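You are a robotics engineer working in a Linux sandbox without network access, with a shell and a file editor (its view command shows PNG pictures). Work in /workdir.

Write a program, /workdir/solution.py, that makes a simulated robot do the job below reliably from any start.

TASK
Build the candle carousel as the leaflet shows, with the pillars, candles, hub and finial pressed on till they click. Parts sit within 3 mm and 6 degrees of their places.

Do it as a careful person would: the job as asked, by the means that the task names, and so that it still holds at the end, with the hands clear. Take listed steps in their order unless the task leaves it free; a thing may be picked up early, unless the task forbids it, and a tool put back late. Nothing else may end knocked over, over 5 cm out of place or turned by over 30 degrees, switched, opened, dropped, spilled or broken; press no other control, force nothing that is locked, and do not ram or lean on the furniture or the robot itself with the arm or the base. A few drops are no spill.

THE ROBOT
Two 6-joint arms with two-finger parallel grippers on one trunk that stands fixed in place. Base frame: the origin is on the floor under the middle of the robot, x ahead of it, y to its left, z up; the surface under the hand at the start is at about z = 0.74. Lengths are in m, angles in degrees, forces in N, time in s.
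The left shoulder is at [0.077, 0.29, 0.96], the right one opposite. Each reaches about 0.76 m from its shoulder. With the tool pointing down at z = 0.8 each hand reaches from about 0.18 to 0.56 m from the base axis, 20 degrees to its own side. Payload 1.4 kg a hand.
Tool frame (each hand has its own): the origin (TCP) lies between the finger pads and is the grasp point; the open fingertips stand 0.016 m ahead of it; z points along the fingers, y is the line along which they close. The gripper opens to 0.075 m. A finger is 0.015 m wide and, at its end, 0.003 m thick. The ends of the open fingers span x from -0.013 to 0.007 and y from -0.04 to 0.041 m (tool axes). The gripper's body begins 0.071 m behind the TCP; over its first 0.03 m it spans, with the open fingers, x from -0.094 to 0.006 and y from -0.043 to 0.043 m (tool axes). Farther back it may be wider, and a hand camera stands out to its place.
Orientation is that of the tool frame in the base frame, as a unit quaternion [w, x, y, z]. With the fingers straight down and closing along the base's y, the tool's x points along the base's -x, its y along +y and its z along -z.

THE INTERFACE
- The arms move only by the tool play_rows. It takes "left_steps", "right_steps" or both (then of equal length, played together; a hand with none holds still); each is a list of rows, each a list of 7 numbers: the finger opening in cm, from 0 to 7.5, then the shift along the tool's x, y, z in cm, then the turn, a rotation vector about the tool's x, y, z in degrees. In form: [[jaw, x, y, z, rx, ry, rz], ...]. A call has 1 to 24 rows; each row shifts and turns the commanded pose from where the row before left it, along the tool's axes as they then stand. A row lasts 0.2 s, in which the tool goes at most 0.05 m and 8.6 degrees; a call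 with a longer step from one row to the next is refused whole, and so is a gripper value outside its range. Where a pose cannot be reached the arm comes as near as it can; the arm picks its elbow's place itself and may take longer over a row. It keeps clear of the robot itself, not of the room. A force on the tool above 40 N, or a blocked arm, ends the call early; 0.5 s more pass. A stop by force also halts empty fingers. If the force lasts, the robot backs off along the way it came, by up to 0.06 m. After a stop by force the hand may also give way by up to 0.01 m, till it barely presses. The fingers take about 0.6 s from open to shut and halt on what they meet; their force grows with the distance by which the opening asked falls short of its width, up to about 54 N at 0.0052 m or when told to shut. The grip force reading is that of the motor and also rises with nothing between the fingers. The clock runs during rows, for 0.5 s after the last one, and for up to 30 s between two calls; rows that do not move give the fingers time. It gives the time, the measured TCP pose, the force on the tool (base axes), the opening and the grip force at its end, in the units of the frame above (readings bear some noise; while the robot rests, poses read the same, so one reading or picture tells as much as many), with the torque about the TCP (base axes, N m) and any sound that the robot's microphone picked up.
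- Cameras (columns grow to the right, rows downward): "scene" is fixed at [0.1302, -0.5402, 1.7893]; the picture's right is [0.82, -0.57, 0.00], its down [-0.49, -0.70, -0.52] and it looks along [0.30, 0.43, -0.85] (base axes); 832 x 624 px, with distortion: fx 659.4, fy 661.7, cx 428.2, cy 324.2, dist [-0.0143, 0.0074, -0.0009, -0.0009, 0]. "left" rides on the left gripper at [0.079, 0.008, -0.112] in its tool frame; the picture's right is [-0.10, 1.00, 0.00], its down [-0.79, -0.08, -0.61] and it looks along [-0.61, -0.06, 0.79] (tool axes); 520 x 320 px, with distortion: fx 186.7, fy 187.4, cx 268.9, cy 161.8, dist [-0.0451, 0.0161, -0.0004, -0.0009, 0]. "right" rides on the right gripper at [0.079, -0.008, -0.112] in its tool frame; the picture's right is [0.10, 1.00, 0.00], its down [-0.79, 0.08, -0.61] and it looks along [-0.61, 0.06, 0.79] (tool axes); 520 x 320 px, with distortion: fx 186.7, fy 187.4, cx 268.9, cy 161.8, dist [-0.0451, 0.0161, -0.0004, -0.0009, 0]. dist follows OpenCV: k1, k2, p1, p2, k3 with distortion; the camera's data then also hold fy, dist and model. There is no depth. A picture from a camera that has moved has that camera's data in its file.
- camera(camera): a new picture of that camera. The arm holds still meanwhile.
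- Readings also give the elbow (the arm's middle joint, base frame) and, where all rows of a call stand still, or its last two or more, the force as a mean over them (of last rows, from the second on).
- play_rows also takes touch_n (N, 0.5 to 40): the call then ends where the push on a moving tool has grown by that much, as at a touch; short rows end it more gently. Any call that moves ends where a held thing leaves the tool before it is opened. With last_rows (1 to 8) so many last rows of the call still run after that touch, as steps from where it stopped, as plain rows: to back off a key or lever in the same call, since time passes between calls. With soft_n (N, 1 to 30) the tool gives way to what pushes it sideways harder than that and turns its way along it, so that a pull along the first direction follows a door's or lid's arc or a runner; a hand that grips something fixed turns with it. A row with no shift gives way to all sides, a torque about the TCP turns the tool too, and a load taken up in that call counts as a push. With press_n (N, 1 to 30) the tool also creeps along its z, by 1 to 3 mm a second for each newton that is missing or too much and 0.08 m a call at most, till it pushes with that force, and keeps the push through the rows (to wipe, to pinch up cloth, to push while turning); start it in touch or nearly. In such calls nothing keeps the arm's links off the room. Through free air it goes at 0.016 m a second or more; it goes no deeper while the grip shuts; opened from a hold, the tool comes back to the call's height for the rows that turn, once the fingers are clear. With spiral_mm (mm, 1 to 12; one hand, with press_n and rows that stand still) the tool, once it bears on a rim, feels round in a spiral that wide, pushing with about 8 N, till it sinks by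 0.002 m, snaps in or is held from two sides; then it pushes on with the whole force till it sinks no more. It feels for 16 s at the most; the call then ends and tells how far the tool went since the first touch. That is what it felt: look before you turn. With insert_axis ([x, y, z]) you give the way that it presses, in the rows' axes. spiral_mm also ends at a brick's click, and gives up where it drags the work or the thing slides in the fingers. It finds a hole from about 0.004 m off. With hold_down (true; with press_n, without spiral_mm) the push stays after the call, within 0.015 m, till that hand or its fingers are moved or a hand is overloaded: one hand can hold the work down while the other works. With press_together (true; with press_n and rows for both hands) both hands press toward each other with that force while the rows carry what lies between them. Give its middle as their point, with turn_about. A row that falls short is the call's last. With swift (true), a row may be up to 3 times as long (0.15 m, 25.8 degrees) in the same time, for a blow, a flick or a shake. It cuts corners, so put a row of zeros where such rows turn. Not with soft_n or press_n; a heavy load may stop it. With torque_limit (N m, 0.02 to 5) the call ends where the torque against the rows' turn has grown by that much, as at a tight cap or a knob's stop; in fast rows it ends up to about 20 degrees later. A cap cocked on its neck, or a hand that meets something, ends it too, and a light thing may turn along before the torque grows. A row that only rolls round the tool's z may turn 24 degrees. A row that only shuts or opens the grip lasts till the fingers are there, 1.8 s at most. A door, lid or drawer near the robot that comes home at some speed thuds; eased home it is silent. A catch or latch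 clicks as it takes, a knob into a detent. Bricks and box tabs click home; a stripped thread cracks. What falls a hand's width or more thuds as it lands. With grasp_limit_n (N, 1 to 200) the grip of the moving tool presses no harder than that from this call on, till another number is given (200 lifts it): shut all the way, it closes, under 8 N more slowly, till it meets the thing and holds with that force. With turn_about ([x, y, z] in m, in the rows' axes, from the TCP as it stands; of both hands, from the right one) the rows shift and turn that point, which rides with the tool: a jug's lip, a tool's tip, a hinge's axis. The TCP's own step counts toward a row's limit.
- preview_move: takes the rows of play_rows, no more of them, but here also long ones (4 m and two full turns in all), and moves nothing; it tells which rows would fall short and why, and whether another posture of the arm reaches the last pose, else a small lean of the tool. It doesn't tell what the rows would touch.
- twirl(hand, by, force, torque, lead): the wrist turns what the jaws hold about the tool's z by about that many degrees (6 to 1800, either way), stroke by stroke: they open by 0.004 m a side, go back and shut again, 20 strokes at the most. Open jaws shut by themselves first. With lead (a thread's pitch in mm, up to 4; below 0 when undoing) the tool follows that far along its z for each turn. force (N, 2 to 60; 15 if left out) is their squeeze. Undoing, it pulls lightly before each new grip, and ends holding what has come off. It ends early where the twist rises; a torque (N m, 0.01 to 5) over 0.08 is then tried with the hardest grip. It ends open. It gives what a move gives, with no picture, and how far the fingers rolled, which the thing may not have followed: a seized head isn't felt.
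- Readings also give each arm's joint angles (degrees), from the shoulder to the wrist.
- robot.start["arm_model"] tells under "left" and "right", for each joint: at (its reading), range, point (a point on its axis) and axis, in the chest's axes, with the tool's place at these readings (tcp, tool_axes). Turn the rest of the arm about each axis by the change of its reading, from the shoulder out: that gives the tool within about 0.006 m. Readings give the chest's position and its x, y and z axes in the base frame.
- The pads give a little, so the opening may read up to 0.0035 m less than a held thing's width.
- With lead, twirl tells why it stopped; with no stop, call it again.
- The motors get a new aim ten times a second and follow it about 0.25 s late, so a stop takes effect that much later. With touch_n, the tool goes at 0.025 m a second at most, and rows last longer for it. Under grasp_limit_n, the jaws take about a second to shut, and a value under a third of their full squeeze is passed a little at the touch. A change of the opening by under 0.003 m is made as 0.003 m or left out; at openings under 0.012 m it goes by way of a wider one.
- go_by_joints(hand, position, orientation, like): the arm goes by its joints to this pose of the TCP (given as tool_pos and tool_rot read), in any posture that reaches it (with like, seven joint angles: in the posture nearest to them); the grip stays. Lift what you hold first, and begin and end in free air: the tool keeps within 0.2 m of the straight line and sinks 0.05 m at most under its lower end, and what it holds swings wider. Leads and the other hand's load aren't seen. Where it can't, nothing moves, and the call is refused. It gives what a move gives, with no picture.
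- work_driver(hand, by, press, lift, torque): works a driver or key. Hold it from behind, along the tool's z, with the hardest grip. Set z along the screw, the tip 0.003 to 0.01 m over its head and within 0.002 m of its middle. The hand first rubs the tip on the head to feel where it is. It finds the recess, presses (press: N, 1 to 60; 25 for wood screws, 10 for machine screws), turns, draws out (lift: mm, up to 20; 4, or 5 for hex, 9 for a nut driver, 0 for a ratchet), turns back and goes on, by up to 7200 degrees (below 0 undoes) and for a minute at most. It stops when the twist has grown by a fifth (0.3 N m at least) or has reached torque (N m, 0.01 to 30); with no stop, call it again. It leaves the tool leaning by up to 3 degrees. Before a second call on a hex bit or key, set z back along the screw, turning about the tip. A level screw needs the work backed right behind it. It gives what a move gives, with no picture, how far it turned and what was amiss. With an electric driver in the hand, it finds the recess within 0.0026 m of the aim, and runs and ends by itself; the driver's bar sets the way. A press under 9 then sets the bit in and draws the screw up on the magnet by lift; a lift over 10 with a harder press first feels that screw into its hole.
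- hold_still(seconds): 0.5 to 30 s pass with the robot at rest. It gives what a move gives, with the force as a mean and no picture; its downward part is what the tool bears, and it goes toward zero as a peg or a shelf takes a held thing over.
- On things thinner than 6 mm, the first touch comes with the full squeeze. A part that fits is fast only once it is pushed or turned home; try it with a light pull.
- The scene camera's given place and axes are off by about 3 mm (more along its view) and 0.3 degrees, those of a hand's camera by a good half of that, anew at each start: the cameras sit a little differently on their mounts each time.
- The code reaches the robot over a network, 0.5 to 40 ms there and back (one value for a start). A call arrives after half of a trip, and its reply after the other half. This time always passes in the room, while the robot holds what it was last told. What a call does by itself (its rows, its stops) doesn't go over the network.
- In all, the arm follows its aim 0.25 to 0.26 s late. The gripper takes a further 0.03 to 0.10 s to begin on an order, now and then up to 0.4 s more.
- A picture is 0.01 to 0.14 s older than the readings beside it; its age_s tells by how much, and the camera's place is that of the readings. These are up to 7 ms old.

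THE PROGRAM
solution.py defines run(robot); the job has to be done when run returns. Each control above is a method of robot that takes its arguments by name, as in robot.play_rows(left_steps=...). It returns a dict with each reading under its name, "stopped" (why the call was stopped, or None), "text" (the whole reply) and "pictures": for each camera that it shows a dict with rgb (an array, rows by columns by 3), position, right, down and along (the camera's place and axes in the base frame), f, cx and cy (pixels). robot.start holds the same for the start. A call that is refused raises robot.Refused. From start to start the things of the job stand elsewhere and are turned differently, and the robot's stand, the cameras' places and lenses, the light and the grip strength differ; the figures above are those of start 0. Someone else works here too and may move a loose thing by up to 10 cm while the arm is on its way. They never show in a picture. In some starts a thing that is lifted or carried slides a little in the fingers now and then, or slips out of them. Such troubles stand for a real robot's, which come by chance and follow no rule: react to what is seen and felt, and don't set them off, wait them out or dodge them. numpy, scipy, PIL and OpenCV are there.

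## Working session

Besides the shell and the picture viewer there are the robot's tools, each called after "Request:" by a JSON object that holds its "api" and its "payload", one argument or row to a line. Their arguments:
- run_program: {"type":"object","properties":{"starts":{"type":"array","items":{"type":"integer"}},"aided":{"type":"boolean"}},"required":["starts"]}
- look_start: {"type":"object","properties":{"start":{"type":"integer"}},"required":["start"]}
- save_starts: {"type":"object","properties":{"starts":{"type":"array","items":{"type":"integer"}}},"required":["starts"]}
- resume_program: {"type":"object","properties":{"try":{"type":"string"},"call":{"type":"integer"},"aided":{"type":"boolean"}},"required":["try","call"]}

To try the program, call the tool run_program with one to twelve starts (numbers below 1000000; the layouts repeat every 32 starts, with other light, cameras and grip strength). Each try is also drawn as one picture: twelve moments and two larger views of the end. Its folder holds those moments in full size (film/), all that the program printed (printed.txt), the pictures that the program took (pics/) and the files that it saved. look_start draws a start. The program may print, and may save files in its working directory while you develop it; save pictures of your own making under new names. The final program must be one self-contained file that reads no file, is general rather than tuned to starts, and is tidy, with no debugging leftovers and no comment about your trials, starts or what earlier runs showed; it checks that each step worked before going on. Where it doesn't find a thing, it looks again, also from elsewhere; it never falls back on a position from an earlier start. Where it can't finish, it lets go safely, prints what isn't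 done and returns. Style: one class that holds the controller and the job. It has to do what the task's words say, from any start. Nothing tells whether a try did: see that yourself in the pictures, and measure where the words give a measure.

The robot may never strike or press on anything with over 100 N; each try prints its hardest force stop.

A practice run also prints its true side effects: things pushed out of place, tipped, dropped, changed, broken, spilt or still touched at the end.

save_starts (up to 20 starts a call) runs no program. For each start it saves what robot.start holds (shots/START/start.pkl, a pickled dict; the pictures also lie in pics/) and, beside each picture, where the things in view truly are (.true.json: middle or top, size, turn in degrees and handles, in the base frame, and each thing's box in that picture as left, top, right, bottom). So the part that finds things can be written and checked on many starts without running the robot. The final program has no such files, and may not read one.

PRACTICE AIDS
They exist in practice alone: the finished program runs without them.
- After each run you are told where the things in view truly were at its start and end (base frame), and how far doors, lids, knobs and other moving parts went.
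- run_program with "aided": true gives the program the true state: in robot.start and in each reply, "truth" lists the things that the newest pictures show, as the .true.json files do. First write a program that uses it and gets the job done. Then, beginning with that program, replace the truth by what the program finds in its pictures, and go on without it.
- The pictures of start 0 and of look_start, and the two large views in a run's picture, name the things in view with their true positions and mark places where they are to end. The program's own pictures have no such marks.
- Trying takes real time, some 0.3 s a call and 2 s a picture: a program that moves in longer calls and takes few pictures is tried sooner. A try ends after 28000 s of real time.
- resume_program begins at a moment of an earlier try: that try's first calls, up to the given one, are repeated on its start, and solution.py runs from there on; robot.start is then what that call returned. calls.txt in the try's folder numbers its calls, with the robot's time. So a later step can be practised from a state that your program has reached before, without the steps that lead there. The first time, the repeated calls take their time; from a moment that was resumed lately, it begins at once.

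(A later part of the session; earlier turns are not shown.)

View /workdir/v/m.png

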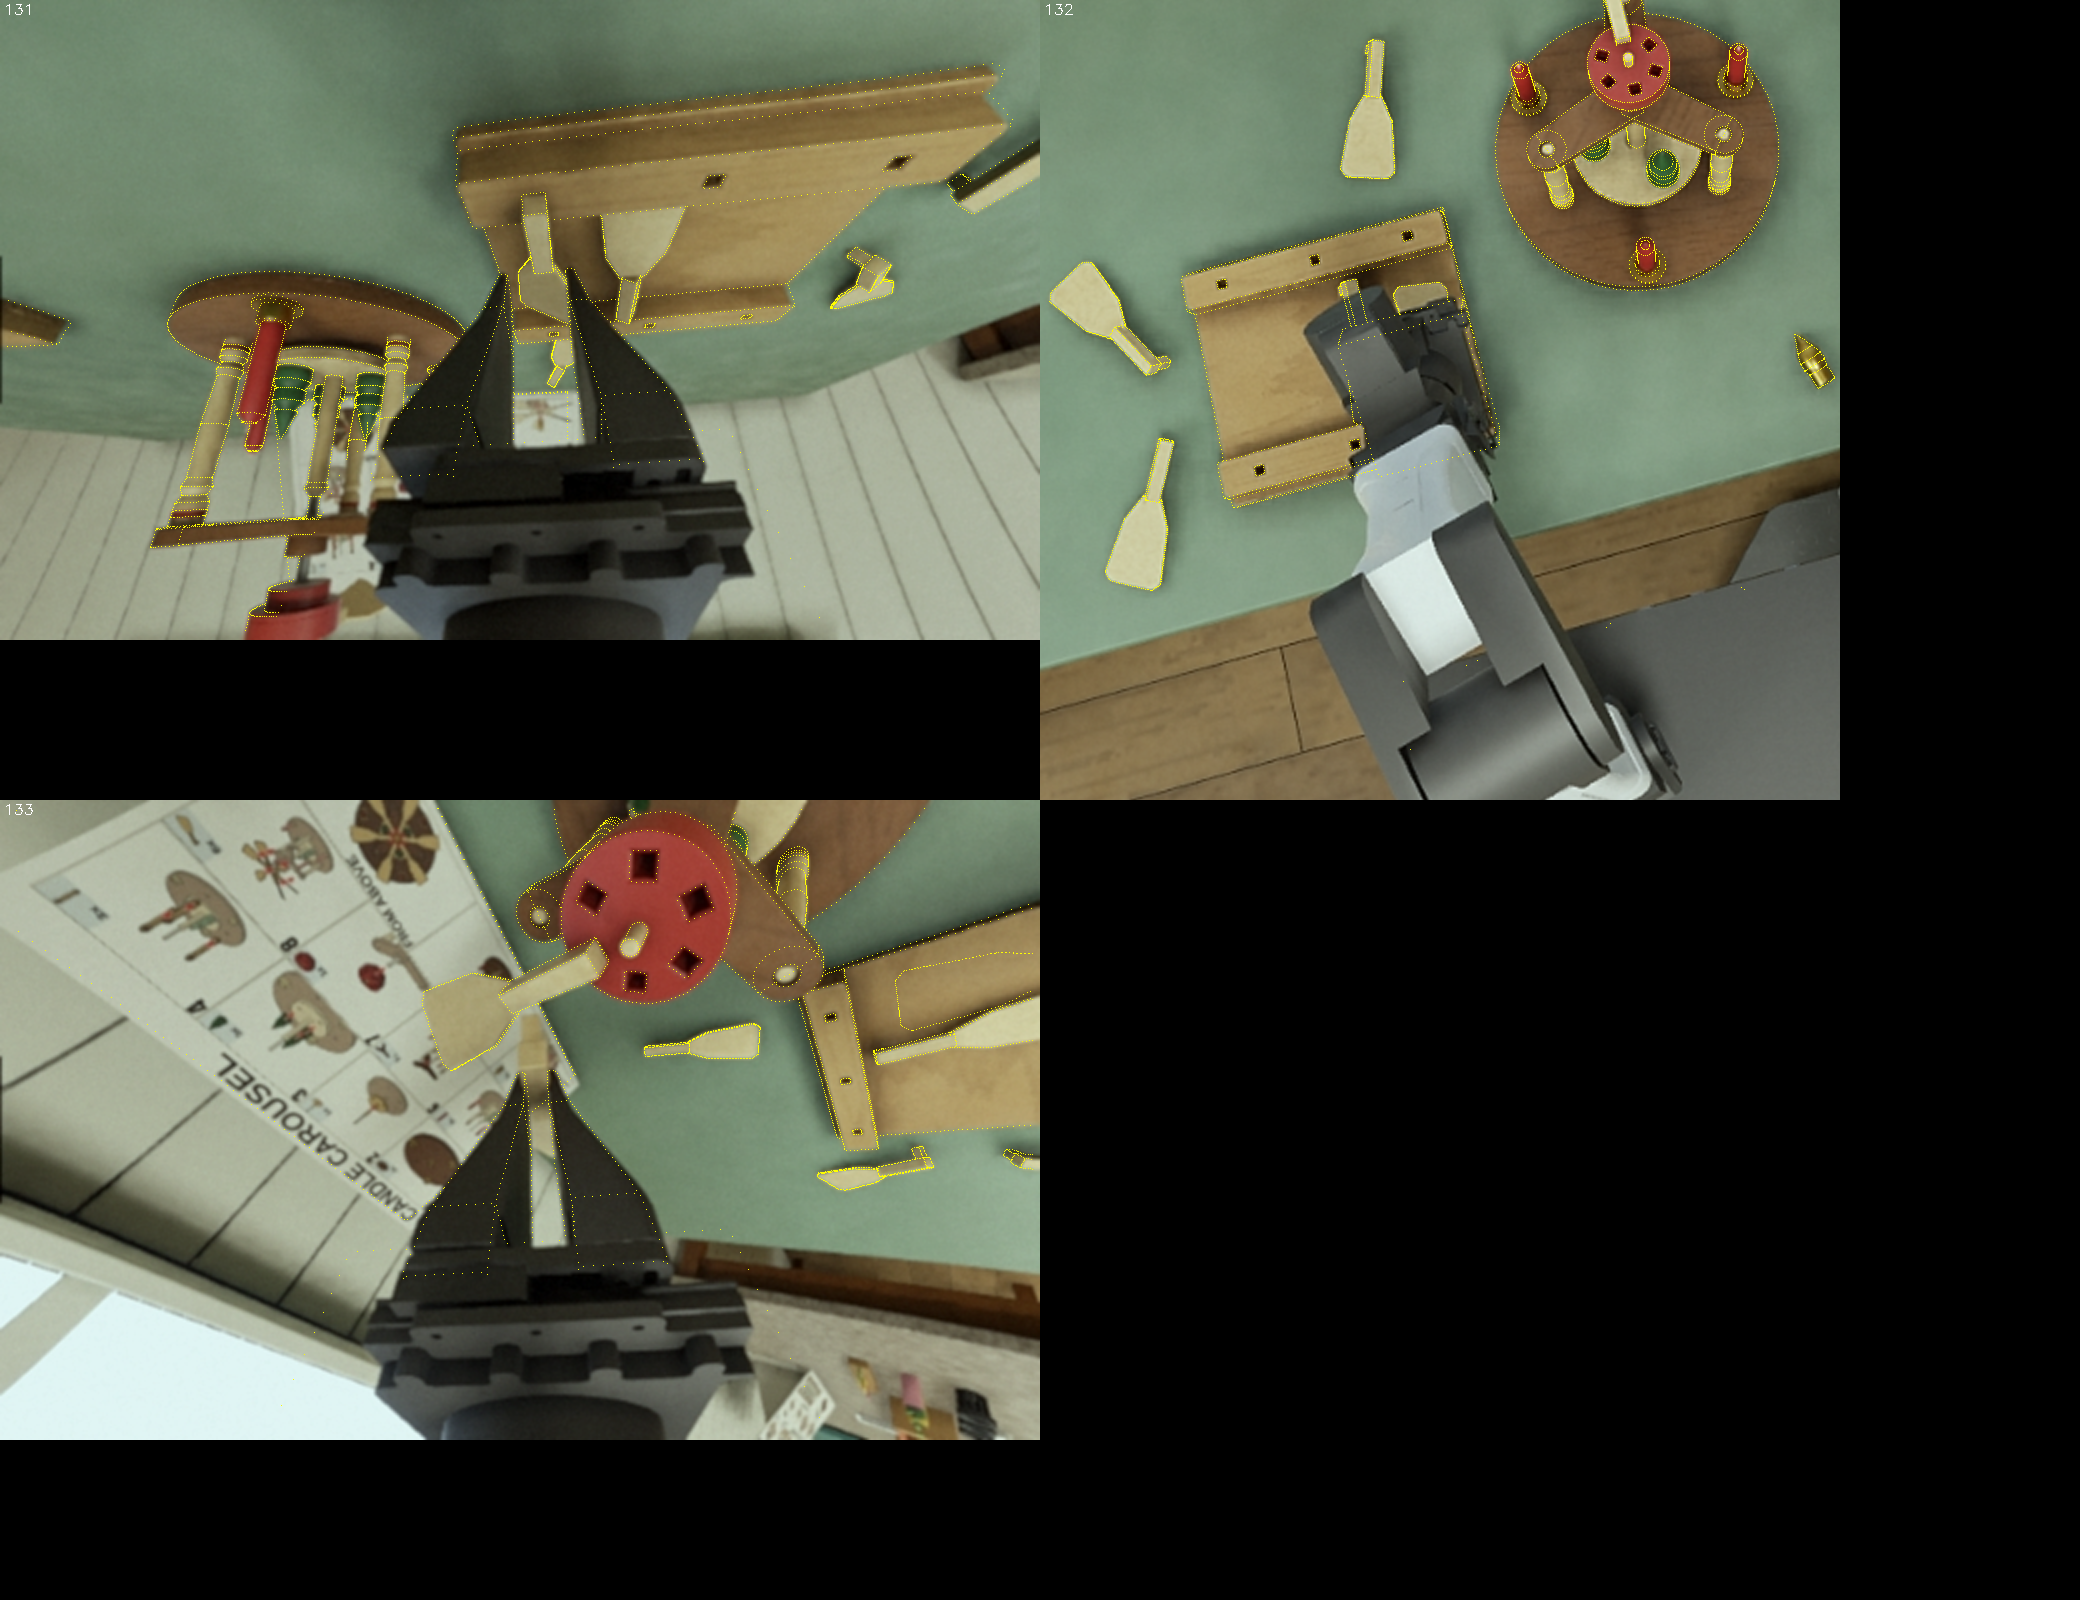

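```bash
cd /workdir; ls src; wc -l src/*; cat src/i_job.py
```

```text
__pycache__
a2_kinematics.py
a_geometry.py
b2_parts.py
b_shapes.py
c_camera.py
d2_detect.py
d_fit.py
e2_grips.py
e_body.py
f_control.py
g_find.py
h_plan.py
i_job.py
      0 src/__pycache__
     97 src/a2_kinematics.py
    122 src/a_geometry.py
     54 src/b2_parts.py
    158 src/b_shapes.py
    121 src/c_camera.py
    199 src/d2_detect.py
    157 src/d_fit.py
    187 src/e2_grips.py
    147 src/e_body.py
    363 src/f_control.py
    256 src/g_find.py
    288 src/h_plan.py
    598 src/i_job.py
   2747 total
    # ------------------------------------------------------------ handling

    def engage(self, arm, jaw):
        """Get the other arm out of the way and choose this one's opening."""
        self.park(self.other(arm))
        arm.jaw = jaw

    def close_in(self, move, jaw):
        """Bring the open jaws close to a part and look at it, following it if it has moved."""
        arm, part = move.arm, move.part
        self.engage(arm, jaw)
        for _ in range(2):
            expected = part.T
            self.travel(arm, backed(expected @ move.hold))
            view = self.look(arm)
            self.review(view, part)
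            self.note("confirm", part.kind, "%.2f/%d" % agreement(view.cache["found"], part), part in self.things, gap(expected, part.T)[:3] / MM, gap(expected, part.T)[3:] / DEG)
            if part in self.loose() and belies(view, part) and belies(self.align(view), part):
                self.lose(part)
            if part not in self.things or np.isinf(self.rate(arm, part.T @ move.hold, jaw, self.solids(part), ease=1)):
                raise Trouble(f"the {part.kind} lies otherwise than expected")
            if alike(part.kind, expected, part.T):
                break

    def lose(self, part):
        """Forget where a part is, so that it is looked for anew, lying in any way."""
        self.assume(part, part.T, None, FIRM)
        self.things = [thing for thing in self.things if thing is not part]
        self.fallen.add(part.kind)
        part.seat = None

    def grasp(self, move):
        """Take hold of a part, if it lies as the move expects."""
        arm, part = move.arm, move.part
        self.attempt = part.T @ move.hold
        self.close_in(move, move.grip.opening or JAWS[part.kind])
        self.glide(arm, part.T @ move.hold, 0.008)
        self.look(arm)
        self.settle(arm, part.T @ move.hold, 1 * MM, 1.2 * MM)
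        if np.linalg.norm(gap(arm.hand.T, part.T @ move.hold)[:3]) > 4 * MM:
            self.note("kept", gap(arm.hand.T, part.T @ move.hold)[:3] / MM, arm.force)
            self.glide(arm, backed(arm.hand.T))
            raise Trouble(f"something keeps the jaws from the {part.kind}")
        self.shut(move)

    def shut(self, move):
        """Shut the jaws on a part. Where they come askew: gently at first, and hard once it is off its support."""
        arm, part, grip, jaw = move.arm, move.part, move.grip, move.arm.jaw
        point = apply(move.hold @ inv(grip.hold), grip.point)
        held = inv(arm.hand.T) @ part.T @ grip.hold @ inv((grip.becomes or grip).hold)
        if grip.becomes or grip.askew:
            self.set_jaw(arm, 0, grasp_limit_n=GENTLE)
            self.note("gentle", round(arm.opening / MM, 1))
            self.play(arm, [raised(arm.command, 8 * MM)], firm=True)
        self.set_jaw(arm, 0, grasp_limit_n=200)
        self.note("shut", round(arm.opening / MM, 1), round((grip.width or 0) / MM, 1), gap(part.T @ move.hold, arm.hand.T)[:3] / MM)
        misfit = abs(arm.opening + PAD_GIVE - grip.width) if grip.width else 0
        if arm.opening < EMPTY or misfit > (5 if grip.askew else 3.5) * MM:
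            self.let_go(arm, jaw)
            if not part.seat:
                self.lose(part)
            raise Trouble(f"the jaws missed the {part.kind}")
        axis = long_axis(part.kind, held)
        R = swing(unit(Y - axis * axis[1]), Y) @ held[:3, :3]
        if part.kind == "vane" and arm.opening < SQUARE:
            face = R[:, np.abs(R[1]).argmax()]
            R = swing(face * np.sign(face[1]), Y) @ R
        doubt = IN_HAND * (1 + grip.askew) + (part.kind == "yoke") * np.r_[0, 0, 0, 3 * DEG * np.abs(R[:, 2])]
        doubt += spread(1, 6) * (grip.width is None)
        self.assume(part, arm.hand.T @ pose(apply(held, point) * (1, 0, 1) - R @ point, R), arm.hand, doubt, point)
        arm.load, arm.sure = part, True

    def let_go(self, arm, jaw):
        arm.load = None
        self.set_jaw(arm, jaw)
        self.glide(arm, backed(arm.hand.T))

    def check_load(self, arm, view):
        """Find what the hand holds anew if a picture shows that it has slid. Tells whether it has stayed put."""
        part, before, doubt = arm.load, arm.load.local, self.doubt(arm.load)
        self.check_built(self.align(view))
        self.note("load", "%.2f/%d" % agreement(view.cache["found"], part))
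        if not shows(view, part, 0.5):
            slides = self.rng.normal(0, np.maximum(SLIDE, 2 * doubt), (4000, 6)) * self.rng.uniform(0.2, 1, (4000, 1))
            hits, best = math.prod(agreement(view.cache["found"], part)), None
            self.things.remove(part)
            canvas = make_canvas(view, self.things + self.robot_parts, self.table)
            self.probe.kind, self.probe.shape = part.kind, part.shape
            sightings = [self.sight(canvas, part.T @ spin(turn * DEG), arm.hand, 0)
                         for turn in ((0, -8, 8, -16, 16) if part.kind == "yoke" else (0,))]
            sightings.append(self.best_sighting(canvas, arm.hand.T @ nudged(pose(), slides) @ before, arm.hand, 0))
            self.things.append(part)
            self.note("SLID?", "%.0f" % hits, *["%.2f/%.0f" % (one.share, one.hits) for one in sightings])
            for sighting in sightings:
                if sighting.share > 0.4 and sighting.hits > (1.25 * hits + 8) * (1 if sighting.share > 0.6 else 1.5):
                    best = nearest_turn(sighting.T, part.T, SYMMETRY.get(part.kind))
                hits = max(hits, sighting.hits * (sighting.share > 0.4))
            if best is not None:
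                self.assume(part, best, arm.hand, IN_HAND, apply(inv(best), arm.hand.T[:3, 3]))
                self.align(view)
                self.note("SLID", gap(before, part.local)[:3] / MM, gap(before, part.local)[3:] / DEG)
        if view.camera is arm.camera:
            arm.sure = not belies(view, part, 0.27)
        change = gap(before, part.local)
        return np.linalg.norm(change[:3]) < 4 * MM and np.linalg.norm(change[3:]) < 5 * DEG

    def carrying(self, arm, T, near):
        """The tool's pose, close to `near`, that gives the load pose T or one that is as good."""
        return nearest_turn(T, near @ arm.load.local, KEYED.get(arm.load.kind)) @ inv(arm.load.local)

    def bear(self, arm, tool, force):
        """The command that presses the load down with this force while the tool is at that pose."""
        return straining(arm, tool, apply(tool, arm.load.local[:3, 3]), force)

    def descend(self, arm, tool, depth):
        """Lower the load in small steps to so far past the pose of its first touch. Returns how deep it got.

        Above the mouth the steps centre the load; below it they bear down a notch harder whenever it sticks.
        """
        tip, notch = apply(arm.load.local, TIPS.get(arm.load.kind, np.zeros(3))), 3.5 * MM / softness(arm, arm.joints)
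        lag, centring, sinking, force, height = gap(arm.hand.anchor, arm.command)[:3], np.zeros(3), 0.0, 0.0, np.inf
        most = 1.3 if tool[2, 3] > TABLE_Z + YOKE_TOP + 30 * MM else 2.7
        trace = []
        for count in range(28):
            miss = apply(arm.hand.T, tip) - apply(tool, tip)
            sank, height, aside = height - miss[2], miss[2], miss * (1, 1, 0)
            stuck, astray = sank < 0.6 * MM, aside - within(aside, 1.2 * MM)
            trace.append("%.1f,%.1f,%.1f/%.1f" % (*(miss / MM), force))
            if height < -depth or stuck and (force > most or height < min(2 * MM - depth, -SUNK)):
                break
            if height > 3.5 * MM and count > 13:
                self.note("way", *trace)
                raise Trouble(f"something is in the way of the {arm.load.kind}")
            step = 3.5 * MM if 3 * MM - depth < height < -4 * MM or height > 9 * MM else 2 * MM
            if height > 2.5 * MM:
                waiting = np.linalg.norm(aside) > 1.2 * MM and height < 6 * MM and count < 10
                centring = within(centring - 0.7 * aside, 10 * MM)
                sinking = min(sinking + (stuck and not waiting) * 1.5 * MM, 9 * MM)
                step = 0 if waiting else step - min(np.linalg.norm(aside) / 2, 1 * MM)
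            else:
                centring = within(centring - 0.6 * astray, 10 * MM)
                force = force + notch if stuck else force / 2 if sank > 1.2 * MM else force
            goal = pose(lag + centring - sinking * Z) @ self.bear(arm, raised(tool, height - step), force)
            if not self.play(arm, line(arm.command, goal, 0.008)):
                raise Trouble(f"the {arm.name} arm falls short")
        self.note("down", len(trace), *[t for t in trace if float(t.split(",")[2].split("/")[0]) < 3.5])
        return -height

    def enter(self, arm, mouth, near, depth, dabs):
        """Bring the load to the pose at which it first touches, and dab about there till it sinks in."""
        expected, host = mouth.T, mouth.host
        for count, aim in enumerate(SEARCH[:dabs]):
            self.glide(arm, self.carrying(arm, raised(mouth.T, 13 * MM), near), 0.006)
            if count % 3 == 1:
                self.review(self.look())
            view = self.picture(arm)
            if count and host in self.rotor() and arm.load.kind in POKES:
                self.find_spin(view, self.first("turntable"), math.pi / len(SYMMETRY[host.kind]), 5)
            self.check_load(arm, view)
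            if not arm.sure:
                raise Trouble(f"it cannot be seen how the {arm.load.kind} sits in the jaws")
            if not self.stays(mouth, expected, 12 * MM):
                raise Trouble(f"the place for the {arm.load.kind} has moved")
            tool = pose(aim) @ self.carrying(arm, mouth.T, near)
            if self.descend(arm, tool, depth) > SUNK:
                return
            self.pull(arm, raised(tool, 16 * MM))
            self.jostle(host)
            self.loosen(arm.load, IN_HAND / 2)
        raise Trouble(f"the {arm.load.kind} would not go in")

    def stays(self, place, T, tolerance):
        """Whether a place is still about there."""
        return (place.host is None or place.host in self.things) and np.linalg.norm(gap(place.T, T)[:3]) < tolerance

    def pull(self, arm, tool):
        """Raise the load to this pose of the tool against friction."""
        for force in (0.7, 1.5, 3):
            self.play(arm, line(arm.command, self.bear(arm, tool, -force), 0.015))
            if arm.hand.T[2, 3] > tool[2, 3] - 1.5 * MM:
                break

    def jostle(self, thing):
        """Allow for what a touch does to the thing and to those that bear it."""
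        while thing is not None:
            self.loosen(thing, PLAY.get(thing.kind, FIRM) if thing.play is None else thing.play)
            thing = thing.parent

    def push_home(self, arm, place, near, forces):
        """Press the load straight down onto its seat with these forces. Tells whether it has clicked."""
        offset = arm.load.T[:3, 3] - place.T[:3, 3]
        point = place.T[:3, 3] + within(offset * (1, 1, 0), 1 * MM) + offset * Z
        upright = self.carrying(arm, pose(point, place.T[:3, :3]), near)
        self.note("home", offset / MM, gap(upright, arm.hand.T)[3:] / DEG, "soft %.1f" % (softness(arm, arm.joints) / MM))
        clicked = self.press(arm, upright, point, forces)
        self.jostle(place.host)
        return clicked and place.clicks

    def press(self, arm, tool, point, forces):
        """Bear down at a point with one force after the other, till a click is heard. Tells whether it is."""
        snaps = self.snaps
        for force in np.minimum(forces, min(28, MOST_LEAD / softness(arm, arm.joints))):
            up, down = (np.linspace(1, force, min(most, round(force / step) + 2))[1:]
                        for most, step in ((14, 1.5), (9, 2.5)))
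            course = np.r_[up, force, force, down[-2::-1], 0.5 if force < 6 else -0.7]
            self.play(arm, list(straining(arm, tool, point, course)), firm=True)
            self.note("push", round(force, 1), gap(tool, arm.hand.T)[:3] / MM, self.snaps - snaps)
            if self.snaps > snaps:
                return True
        return False

    def pin(self, part, place):
        """Take a part to stand on the axis of its place; its height stays to be measured."""
        seen = inv(place.T) @ part.T
        play = PLAY.get(part.kind, FIRM) if part.play is None else part.play
        self.assume(part, raised(nearest_turn(place.T, part.T, KEYED.get(part.kind)), seen[2, 3]), place.host,
                    np.maximum(play, spread(0, 0, 1.5, 2)), TIPS.get(part.kind, np.zeros(3)))

    def release(self, arm, place, clicked):
        """Let go of the load, and count it as built in if it has clicked or is seen to stand in a seat."""
        part, seating = arm.load, place in self.seats[arm.load.kind]
        if place.host is None:
            self.suppose(part, nearest_turn(place.T, part.T, KEYED.get(part.kind)))
            self.restless.add(part)
        else:
            self.pin(part, place)
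        if place in self.seats["yoke"]:
            self.first("turntable").play = GUIDED
            self.pin(self.first("turntable"), self.seats["turntable"][0])
        self.let_go(arm, arm.opening + JAW_PLAY)
        view = self.picture(arm)
        if place.host is not None and place.height(part) > PROUD:
            self.note("high", round(place.height(part) / MM, 1))
            self.pick(view, part, pose(np.outer(np.linspace(-place.height(part), 0, 5), Z)) @ part.anchor)
        if place in self.seats["turntable"] + self.seats["hub"]:
            self.find_spin(view, part, math.pi / len(SYMMETRY[part.kind]))
        self.align(view)
        self.note("RELEASED", part.kind, "%.2f/%d" % agreement(view.cache["found"], part), (inv(place.T) @ part.T)[:3, 3] / MM, "tilt %.1f" % (tilt_of(inv(place.T) @ part.T) / DEG))
        highest = place.depth - 3 * MM if self.pressings.get(part, 0) < 2 else 3 * MM
        part.seat = place if seating and (clicked or shows(view, part, 0.3) and place.height(part) < highest) else None
        if seating:
            self.served.add(place)
        if part.seat and part not in self.pressings:
            sure = clicked and place.height(part) < 1.6 * MM
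            self.pressings[part], self.setbacks = TRUST[part.kind] if sure and place.clicks else 0, 0
        if not part.seat and not shows(view, part, 0.3):
            self.lose(part)
        self.review(view)

    def deliver(self, arm, wish=None):
< truncated lines 281-341 >
...elf.let_go(arm, JAWS[part.kind])
        raise Trouble(f"the {part.kind} sticks in the {holder.kind}")

    def take(self, move):
        """Grasp a part and bring it clear of what it stands in or lies on."""
        self.note("MOVE", move.part.kind, move.arm.name, "cost %.1f" % move.cost, "from", move.part.T[:3, 3] / MM, "to", move.place and (move.place.host.kind if move.place.host else "table", move.place.T[:3, 3] / MM), "grip", move.grip.point / MM, move.grip.hold[:3, 2].round(2), "askew" * move.grip.askew, "turns" * bool(move.grip.becomes), move.grip.opening or "", move.grip.hold[:3, 1].round(2))
        arm, holder = move.arm, move.part.parent
        self.pressings.pop(move.part, None)
        self.grasp(move)
        arm.wish = move.place
        if holder is None:
            self.lift(arm, move.grip)
        else:
            self.draw_out(arm, holder)
            self.glide(arm, raised(arm.hand.T, HOVER / 2), 0.008)

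    def rake(self, arm, vane):
        """Swing a vane's bar round with the foot of the pillar in the hand."""
        pillar, way = arm.load, self.sweep(vane)
        poses, solids = (RAKES[:, None] @ spin(np.arange(72) * 5 * DEG)).reshape(-1, 4, 4), self.solids(pillar)
        costs = sum(self.rate(arm, T @ poses @ inv(pillar.local), JAWS["pillar"], solids, ease=1) for T in way[::3])
        self.note("RAKE", vane.T[:3, 3] / MM, "cost %.1f" % costs.min(), (way[0] @ poses[costs.argmin()])[:3, 2].round(2))
        if np.isinf(costs.min()):
            raise Trouble("the pillar does not reach behind the vane")
        leaning = poses[costs.argmin()]
        self.travel(arm, raised(way[0] @ leaning @ inv(pillar.local), HOVER))
        self.check_load(arm, self.picture(arm))
        tools = self.sweep(vane) @ leaning @ inv(pillar.local)
        self.glide(arm, tools[0], 0.008)
        self.settle(arm, tools[0], 3 * MM, 2 * MM)
        self.note("raking", pillar.T[:3, 3] / MM)
        self.play(arm, list(reading_for(arm, tools)))
        self.note("raked", pillar.T[:3, 3] / MM)
        self.glide(arm, raised(arm.hand.T, 2 * HOVER))
        self.review(self.look(arm))
        self.review(self.look())

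    def fetch(self, vane):
        """Do the next thing toward raking a remote vane in. Tells whether there is a way."""
        farthest = min(self.sweep(vane), key=lambda T: T[:3, 0] @ T[:3, 3])
        places = [Place(None, farthest @ leaning) for leaning in RAKES]
        move = self.choose(self.loose("pillar"), [(place, 0.0, 0.0) for place in places])
        self.setbacks += move.part is not None
        if move.place in places:
            self.take(replace(move, place=None))
            for _ in range(3):
                self.rake(move.arm, vane)
                if vane not in self.things or not self.remote(vane):
                    break
            self.deliver(move.arm)
        elif move.part:
            self.take(move)
            self.deliver(move.arm, move.place)
        return move.part is not None

    def waylay(self, vane):
        """The first good pinch along a creeping vane's way, if any, with the vane's pose there and its time."""
        for ahead in range(13, 110 if self.surveyed else 30, 5):
            self.creep(ahead)
            move, meeting = min(self.pinches(vane, moving=True), default=Move()), vane.T
            self.creep(-ahead)
            if move.cost < 4.8:
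                return move, meeting, self.time + ahead
        return None

    def catch(self, move, meeting, due):
        """Hold wide jaws over the pose at which a creeping vane is due, take it there and lay it down anew."""
        if due > self.time + 30:
            self.note("WAIT", meeting[:3, 3] / MM, "cost %.1f due %.1f" % (move.cost, due))
            return self.pause(min(due - self.time - 26, 30))
        arm, rate, self.attempt = move.arm, self.rates[move.part], meeting @ move.hold
        self.note("CATCH", meeting[:3, 3] / MM, "rate %.1f cost %.1f due %.1f" % (rate / DEG, move.cost, due), arm.name, move.hold[:3, 2].round(2), move.hold[:3, 1].round(2))
        arm.jaw = WIDE
        if self.surveyed:
            self.park(self.other(arm))
        else:
            self.look(arm)
        self.travel(arm, raised(backed(self.attempt, 30 * MM), 20 * MM))
        self.pause(max(due - self.time - SHUTTING - 2.5, 0.5))
        seen, expected = self.time, move.part.T
        self.review(self.look(arm), move.part)
        vane = next((thing for thing in self.loose("vane") if tilt_of(inv(expected) @ thing.T) < 20 * DEG
                     and np.linalg.norm(gap(expected, thing.T) * (1, 1, 1, 0, 0, 0.1)) < 70 * MM), None)
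        if vane is None:
            raise Trouble("the creeping vane is not where it was heading")
        self.rates.pop(vane, None)
        self.pause(0.5)
        self.note("caught up", gap(expected, vane.T)[:3] / MM, vane.T[:3, 3] / MM, "lead %.1f" % (self.time - seen + SHUTTING))
        vane.anchor = crept(vane.anchor, rate * (self.time - seen + SHUTTING))
        move = min(self.pinches(vane, True, arm), default=None)
        if move is None:
            raise Trouble("the vane has crept out of the jaws' way")
        self.note("repinch %.1f" % move.cost, gap(arm.hand.T, vane.T @ move.hold)[3:] / DEG)
        self.glide(arm, raised(vane.T @ move.hold, -1.5 * MM), 0.01)
        self.settle(arm, raised(vane.T @ move.hold, -1.5 * MM), 5 * MM, 2 * MM)
        self.shut(move)
        self.lift(arm, move.grip)
        self.park(self.other(arm))
        self.review(self.look())
        self.deliver(arm, self.plan_pinch(vane, self.solids(vane), [move]).place)

    def calm(self):
        """Go after the creeping vane that strays most; before the survey, only if it strays. Tells whether it has."""
        self.watch()
        straying = {vane: self.straying(vane.T, 100 * rate) for vane, rate in self.rates.items()}
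        for vane in sorted(straying, key=straying.get, reverse=True):
            if (self.surveyed or straying[vane]) and (meeting := self.waylay(vane)):
                self.catch(*meeting)
                return True
        return False

    def turn_rotor(self, kind, turn):
        """Push one of the rotor's trees or vanes along with a fingertip."""
        move, rotor = self.plan_poke(kind, turn), self.first("turntable")
        self.note("POKE", kind, round(turn / DEG), "cost %.1f" % move.cost)
        if move.arm is None:
            raise Trouble("the rotor cannot be turned")
        arm, (lead, touch) = move.arm, np.copysign(POKES[kind][2:], turn)
        offset, self.attempt = move.hold[:3, 3] - self.poke_point(move.part, -lead), move.hold
        self.engage(arm, 0)
        self.travel(arm, raised(move.hold, HOVER))
        self.look(arm)
        angles = np.r_[np.linspace(-lead, turn - touch, math.ceil(abs(turn + lead) / (5 * DEG))), turn - 0.8 * lead]
        tools = pose(offset + [self.poke_point(move.part, angle) for angle in angles], move.hold[:3, :3])
        self.glide(arm, tools[0], 0.008)
        self.settle(arm, tools[0], 2 * MM, 2 * MM)
        self.play(arm, list(reading_for(arm, tools)))
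        self.glide(arm, raised(arm.hand.T, HOVER))
        rotor.anchor = rotor.anchor @ spin(turn)
        view = self.picture(arm)
        self.find_spin(view, rotor, 21 * DEG)
        self.align(view)

    # ------------------------------------------------------------ the job

    def built(self):
        return [thing for thing in self.things if thing.seat]

    def unclicked(self):
        """How many more of the built-in parts have to be heard to click."""
        return sum(part.seat.clicks for part in self.built()) - self.snaps + self.pops

    def amiss(self):
        """The built-in part that is likeliest not to be home, if one is heard or seen not to be."""
        if self.unclicked() > 0:
            parts = [part for part in self.built() if part.seat.clicks]
        else:
            self.pressings.update({part: TRUST[part.kind] for part in self.built() if part.seat.clicks})
            parts = [part for part in self.built()
                     if not part.seat.clicks and part.seat.height(part) > PROUD and self.pressings.get(part, 0) < 2]
        return min(parts, key=lambda part: self.pressings.get(part, 0)) if parts and self.patience else None

    def press_again(self, part):
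        """Press once more on a built-in part."""
        self.note("REPRESS", part.kind, part.T[:3, 3] / MM, self.snaps, self.pops, self.unclicked(), round(part.seat.height(part) / MM, 1))
        self.pressings[part], self.patience = self.pressings.get(part, 0) + 1, self.patience - 1
        if part.kind == "pillar" and self.first("yoke").seat:
            return self.press_through_yoke(part)
        seat, start = part.seat, self.station(part, replace(part.seat, at=part.local))
        move = self.cheapest(part, start, [start], [0])
        if move.arm:
            self.grasp(move)
            self.push_home(move.arm, seat, move.arm.hand.T, seat.forces[1:] if seat.clicks else [seat.force + 2])
            self.release(move.arm, seat, seat.clicks)

    def press_through_yoke(self, pillar):
        """Press a pillar home with a fingertip on the yoke's arm above it."""
        base = self.first("base")
        point = apply(base.T, pillar.seat.at[:3, 3] * (0.92, 0.92, 0) + YOKE_TOP * Z)
        move = Move()
        for turn in sorted(wrap(ALL_ROUND), key=abs) if len(self.vacant("vane")) < 6 else [0]:
            pokes = 1.5 * math.ceil(abs(turn) / POKE - 0.01)
            if move.cost > pokes + 2.5:
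                option = self.stroke([(point + 4 * MM * Z, self.solids(turn=turn))], 3 * MM)
                move = min(move, replace(option, cost=option.cost + pokes, turn=turn))
        self.note("THROUGH", "%.1f" % move.cost, round(move.turn / DEG), move.arm and (move.arm.name, move.hold[:3, 2].round(2), move.hold[:3, 1].round(2)))
        if move.cost == np.inf:
            raise Trouble("no finger gets at the yoke")
        if move.turn:
            self.pressings[pillar] -= 0.7
            return self.turn_rotor("vane", np.clip(move.turn, -POKE, POKE))
        self.attempt = move.hold
        self.engage(move.arm, 0)
        self.travel(move.arm, backed(move.hold))
        self.look(move.arm)
        move.hold[:3, 3] += apply(base.T, pillar.seat.at[:3, 3] * (0.92, 0.92, 0) + YOKE_TOP * Z) - point
        self.glide(move.arm, raised(move.hold, 1 * MM), 0.008)
        self.settle(move.arm, move.hold, 1.5 * MM, 2 * MM)
        self.press(move.arm, raised(move.arm.hand.T, -3 * MM), point, pillar.seat.force + np.array([2, 7]))
        self.glide(move.arm, backed(raised(move.hold, 4 * MM)), 0.008)
        self.jostle(self.first("yoke"))

    def advance(self, kind):
        """Do the next thing toward seating a part of this kind."""
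        parts = self.loose(kind)
        if self.first("base") not in self.things:
            return self.search("base", 10)
        if not parts:
            return self.search(kind, 10)
        parts = [part for part in parts if part not in self.restless]
        if not parts:
            return self.pause(5)
        if kind == "pillar" and self.setbacks < 4 and any(map(self.fetch, filter(self.remote, self.loose("vane")))):
            return None
        move = kind in ("turntable", "pillar", "yoke") and self.clearing(kind == "yoke")
        move = move or self.choose(parts, self.goals(kind))
        part = parts[self.rng.integers(len(parts))]
        if self.setbacks > (3 if move.part else 0):
            move = self.unblocking(part) or move
        if move.part is None:
            move = self.plan_pinch(part, self.solids(part))
        if move.part is None:
            self.lose(part)
            self.search(kind, 1)
            raise Trouble(f"the hands cannot get at the {kind}")
        if move.turn:
            self.turn_rotor(POKED[kind], np.clip(move.turn, -POKE, POKE))
        else:
            self.take(move)
            self.deliver(move.arm, move.place)

    def inspect(self):
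        """Look the carousel over from both sides."""
        middle = apply(self.first("base").T, 0.14 * Z)
        for part in self.built():
            self.loosen(part, spread(0, 0, 0.7, 0))
        for arm in self.arms:
            self.engage(arm, WIDE)
            self.travel(arm, self.vantage(arm, middle, 0.3, 0.88, unit((middle - arm.foot) * (1, 1, 0))))
            self.review(self.look(arm))
        self.note("INSPECT", *["%s %.1f" % (part.kind[:3], part.seat.height(part) / MM) for part in self.built()])

    def empty_hands(self):
        """Set down whatever a setback has left in a hand."""
        for arm in self.arms:
            if arm.load and arm.opening < EMPTY:
                self.lose(arm.load)
                arm.load = None
            elif arm.load and arm.load.seat:
                self.release(arm, arm.load.seat, True)
            elif arm.load:
                wish, arm.wish = arm.wish, None
                self.glide(arm, raised(arm.hand.T, HOVER), 0.008, firm=True)
                self.check_load(arm, self.picture(arm))
                self.deliver(arm, wish)

    def step(self):
        """Look anew and do what is due. Tells whether a last look has found all in place."""
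        self.empty_hands()
        self.pause(0.5)
        self.review(self.look() if self.surveyed else self.measure_table(self.look()))
        if self.calm():
            return False
        part, kind = self.amiss(), next((kind for kind in SEATS if self.vacant(kind)), None)
        done, self.inspected = self.inspected and not (part or kind), not (part or kind)
        if not self.surveyed:
            self.survey()
        elif part:
            self.press_again(part)
        elif kind:
            self.advance(kind)
        elif not done:
            self.inspect()
        return done

    def build(self):
        """Take one step after the other, till the job is done or there are too many setbacks in a row."""
        for _ in range(260):
            self.note("STEP", next((kind for kind in SEATS if self.vacant(kind)), None) if self.surveyed else "survey")
            try:
                if self.setbacks > 20 or self.step():
                    return
            except Trouble as trouble:
                self.note("TROUBLE", trouble)
                self.setbacks += 1
                self.failures.append(self.attempt)
                print("Setback:", trouble)

    def run(self):
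        parking = [functools.partial(self.park, arm) for arm in self.arms]
        for step in (self.build, self.empty_hands, self.empty_hands, *parking):
            try:
                step()
            except Trouble as trouble:
                print("Setback:", trouble)
        left = [f"{len(self.vacant(kind))} x {kind} not built in" for kind in SEATS if self.vacant(kind)]
        left += [f"{self.unclicked()} not heard to click"] * (self.unclicked() > 0)
        print("Not done: " + ", ".join(left) if left else "All parts are built in.")wc: src/__pycache__: Is a directory
```

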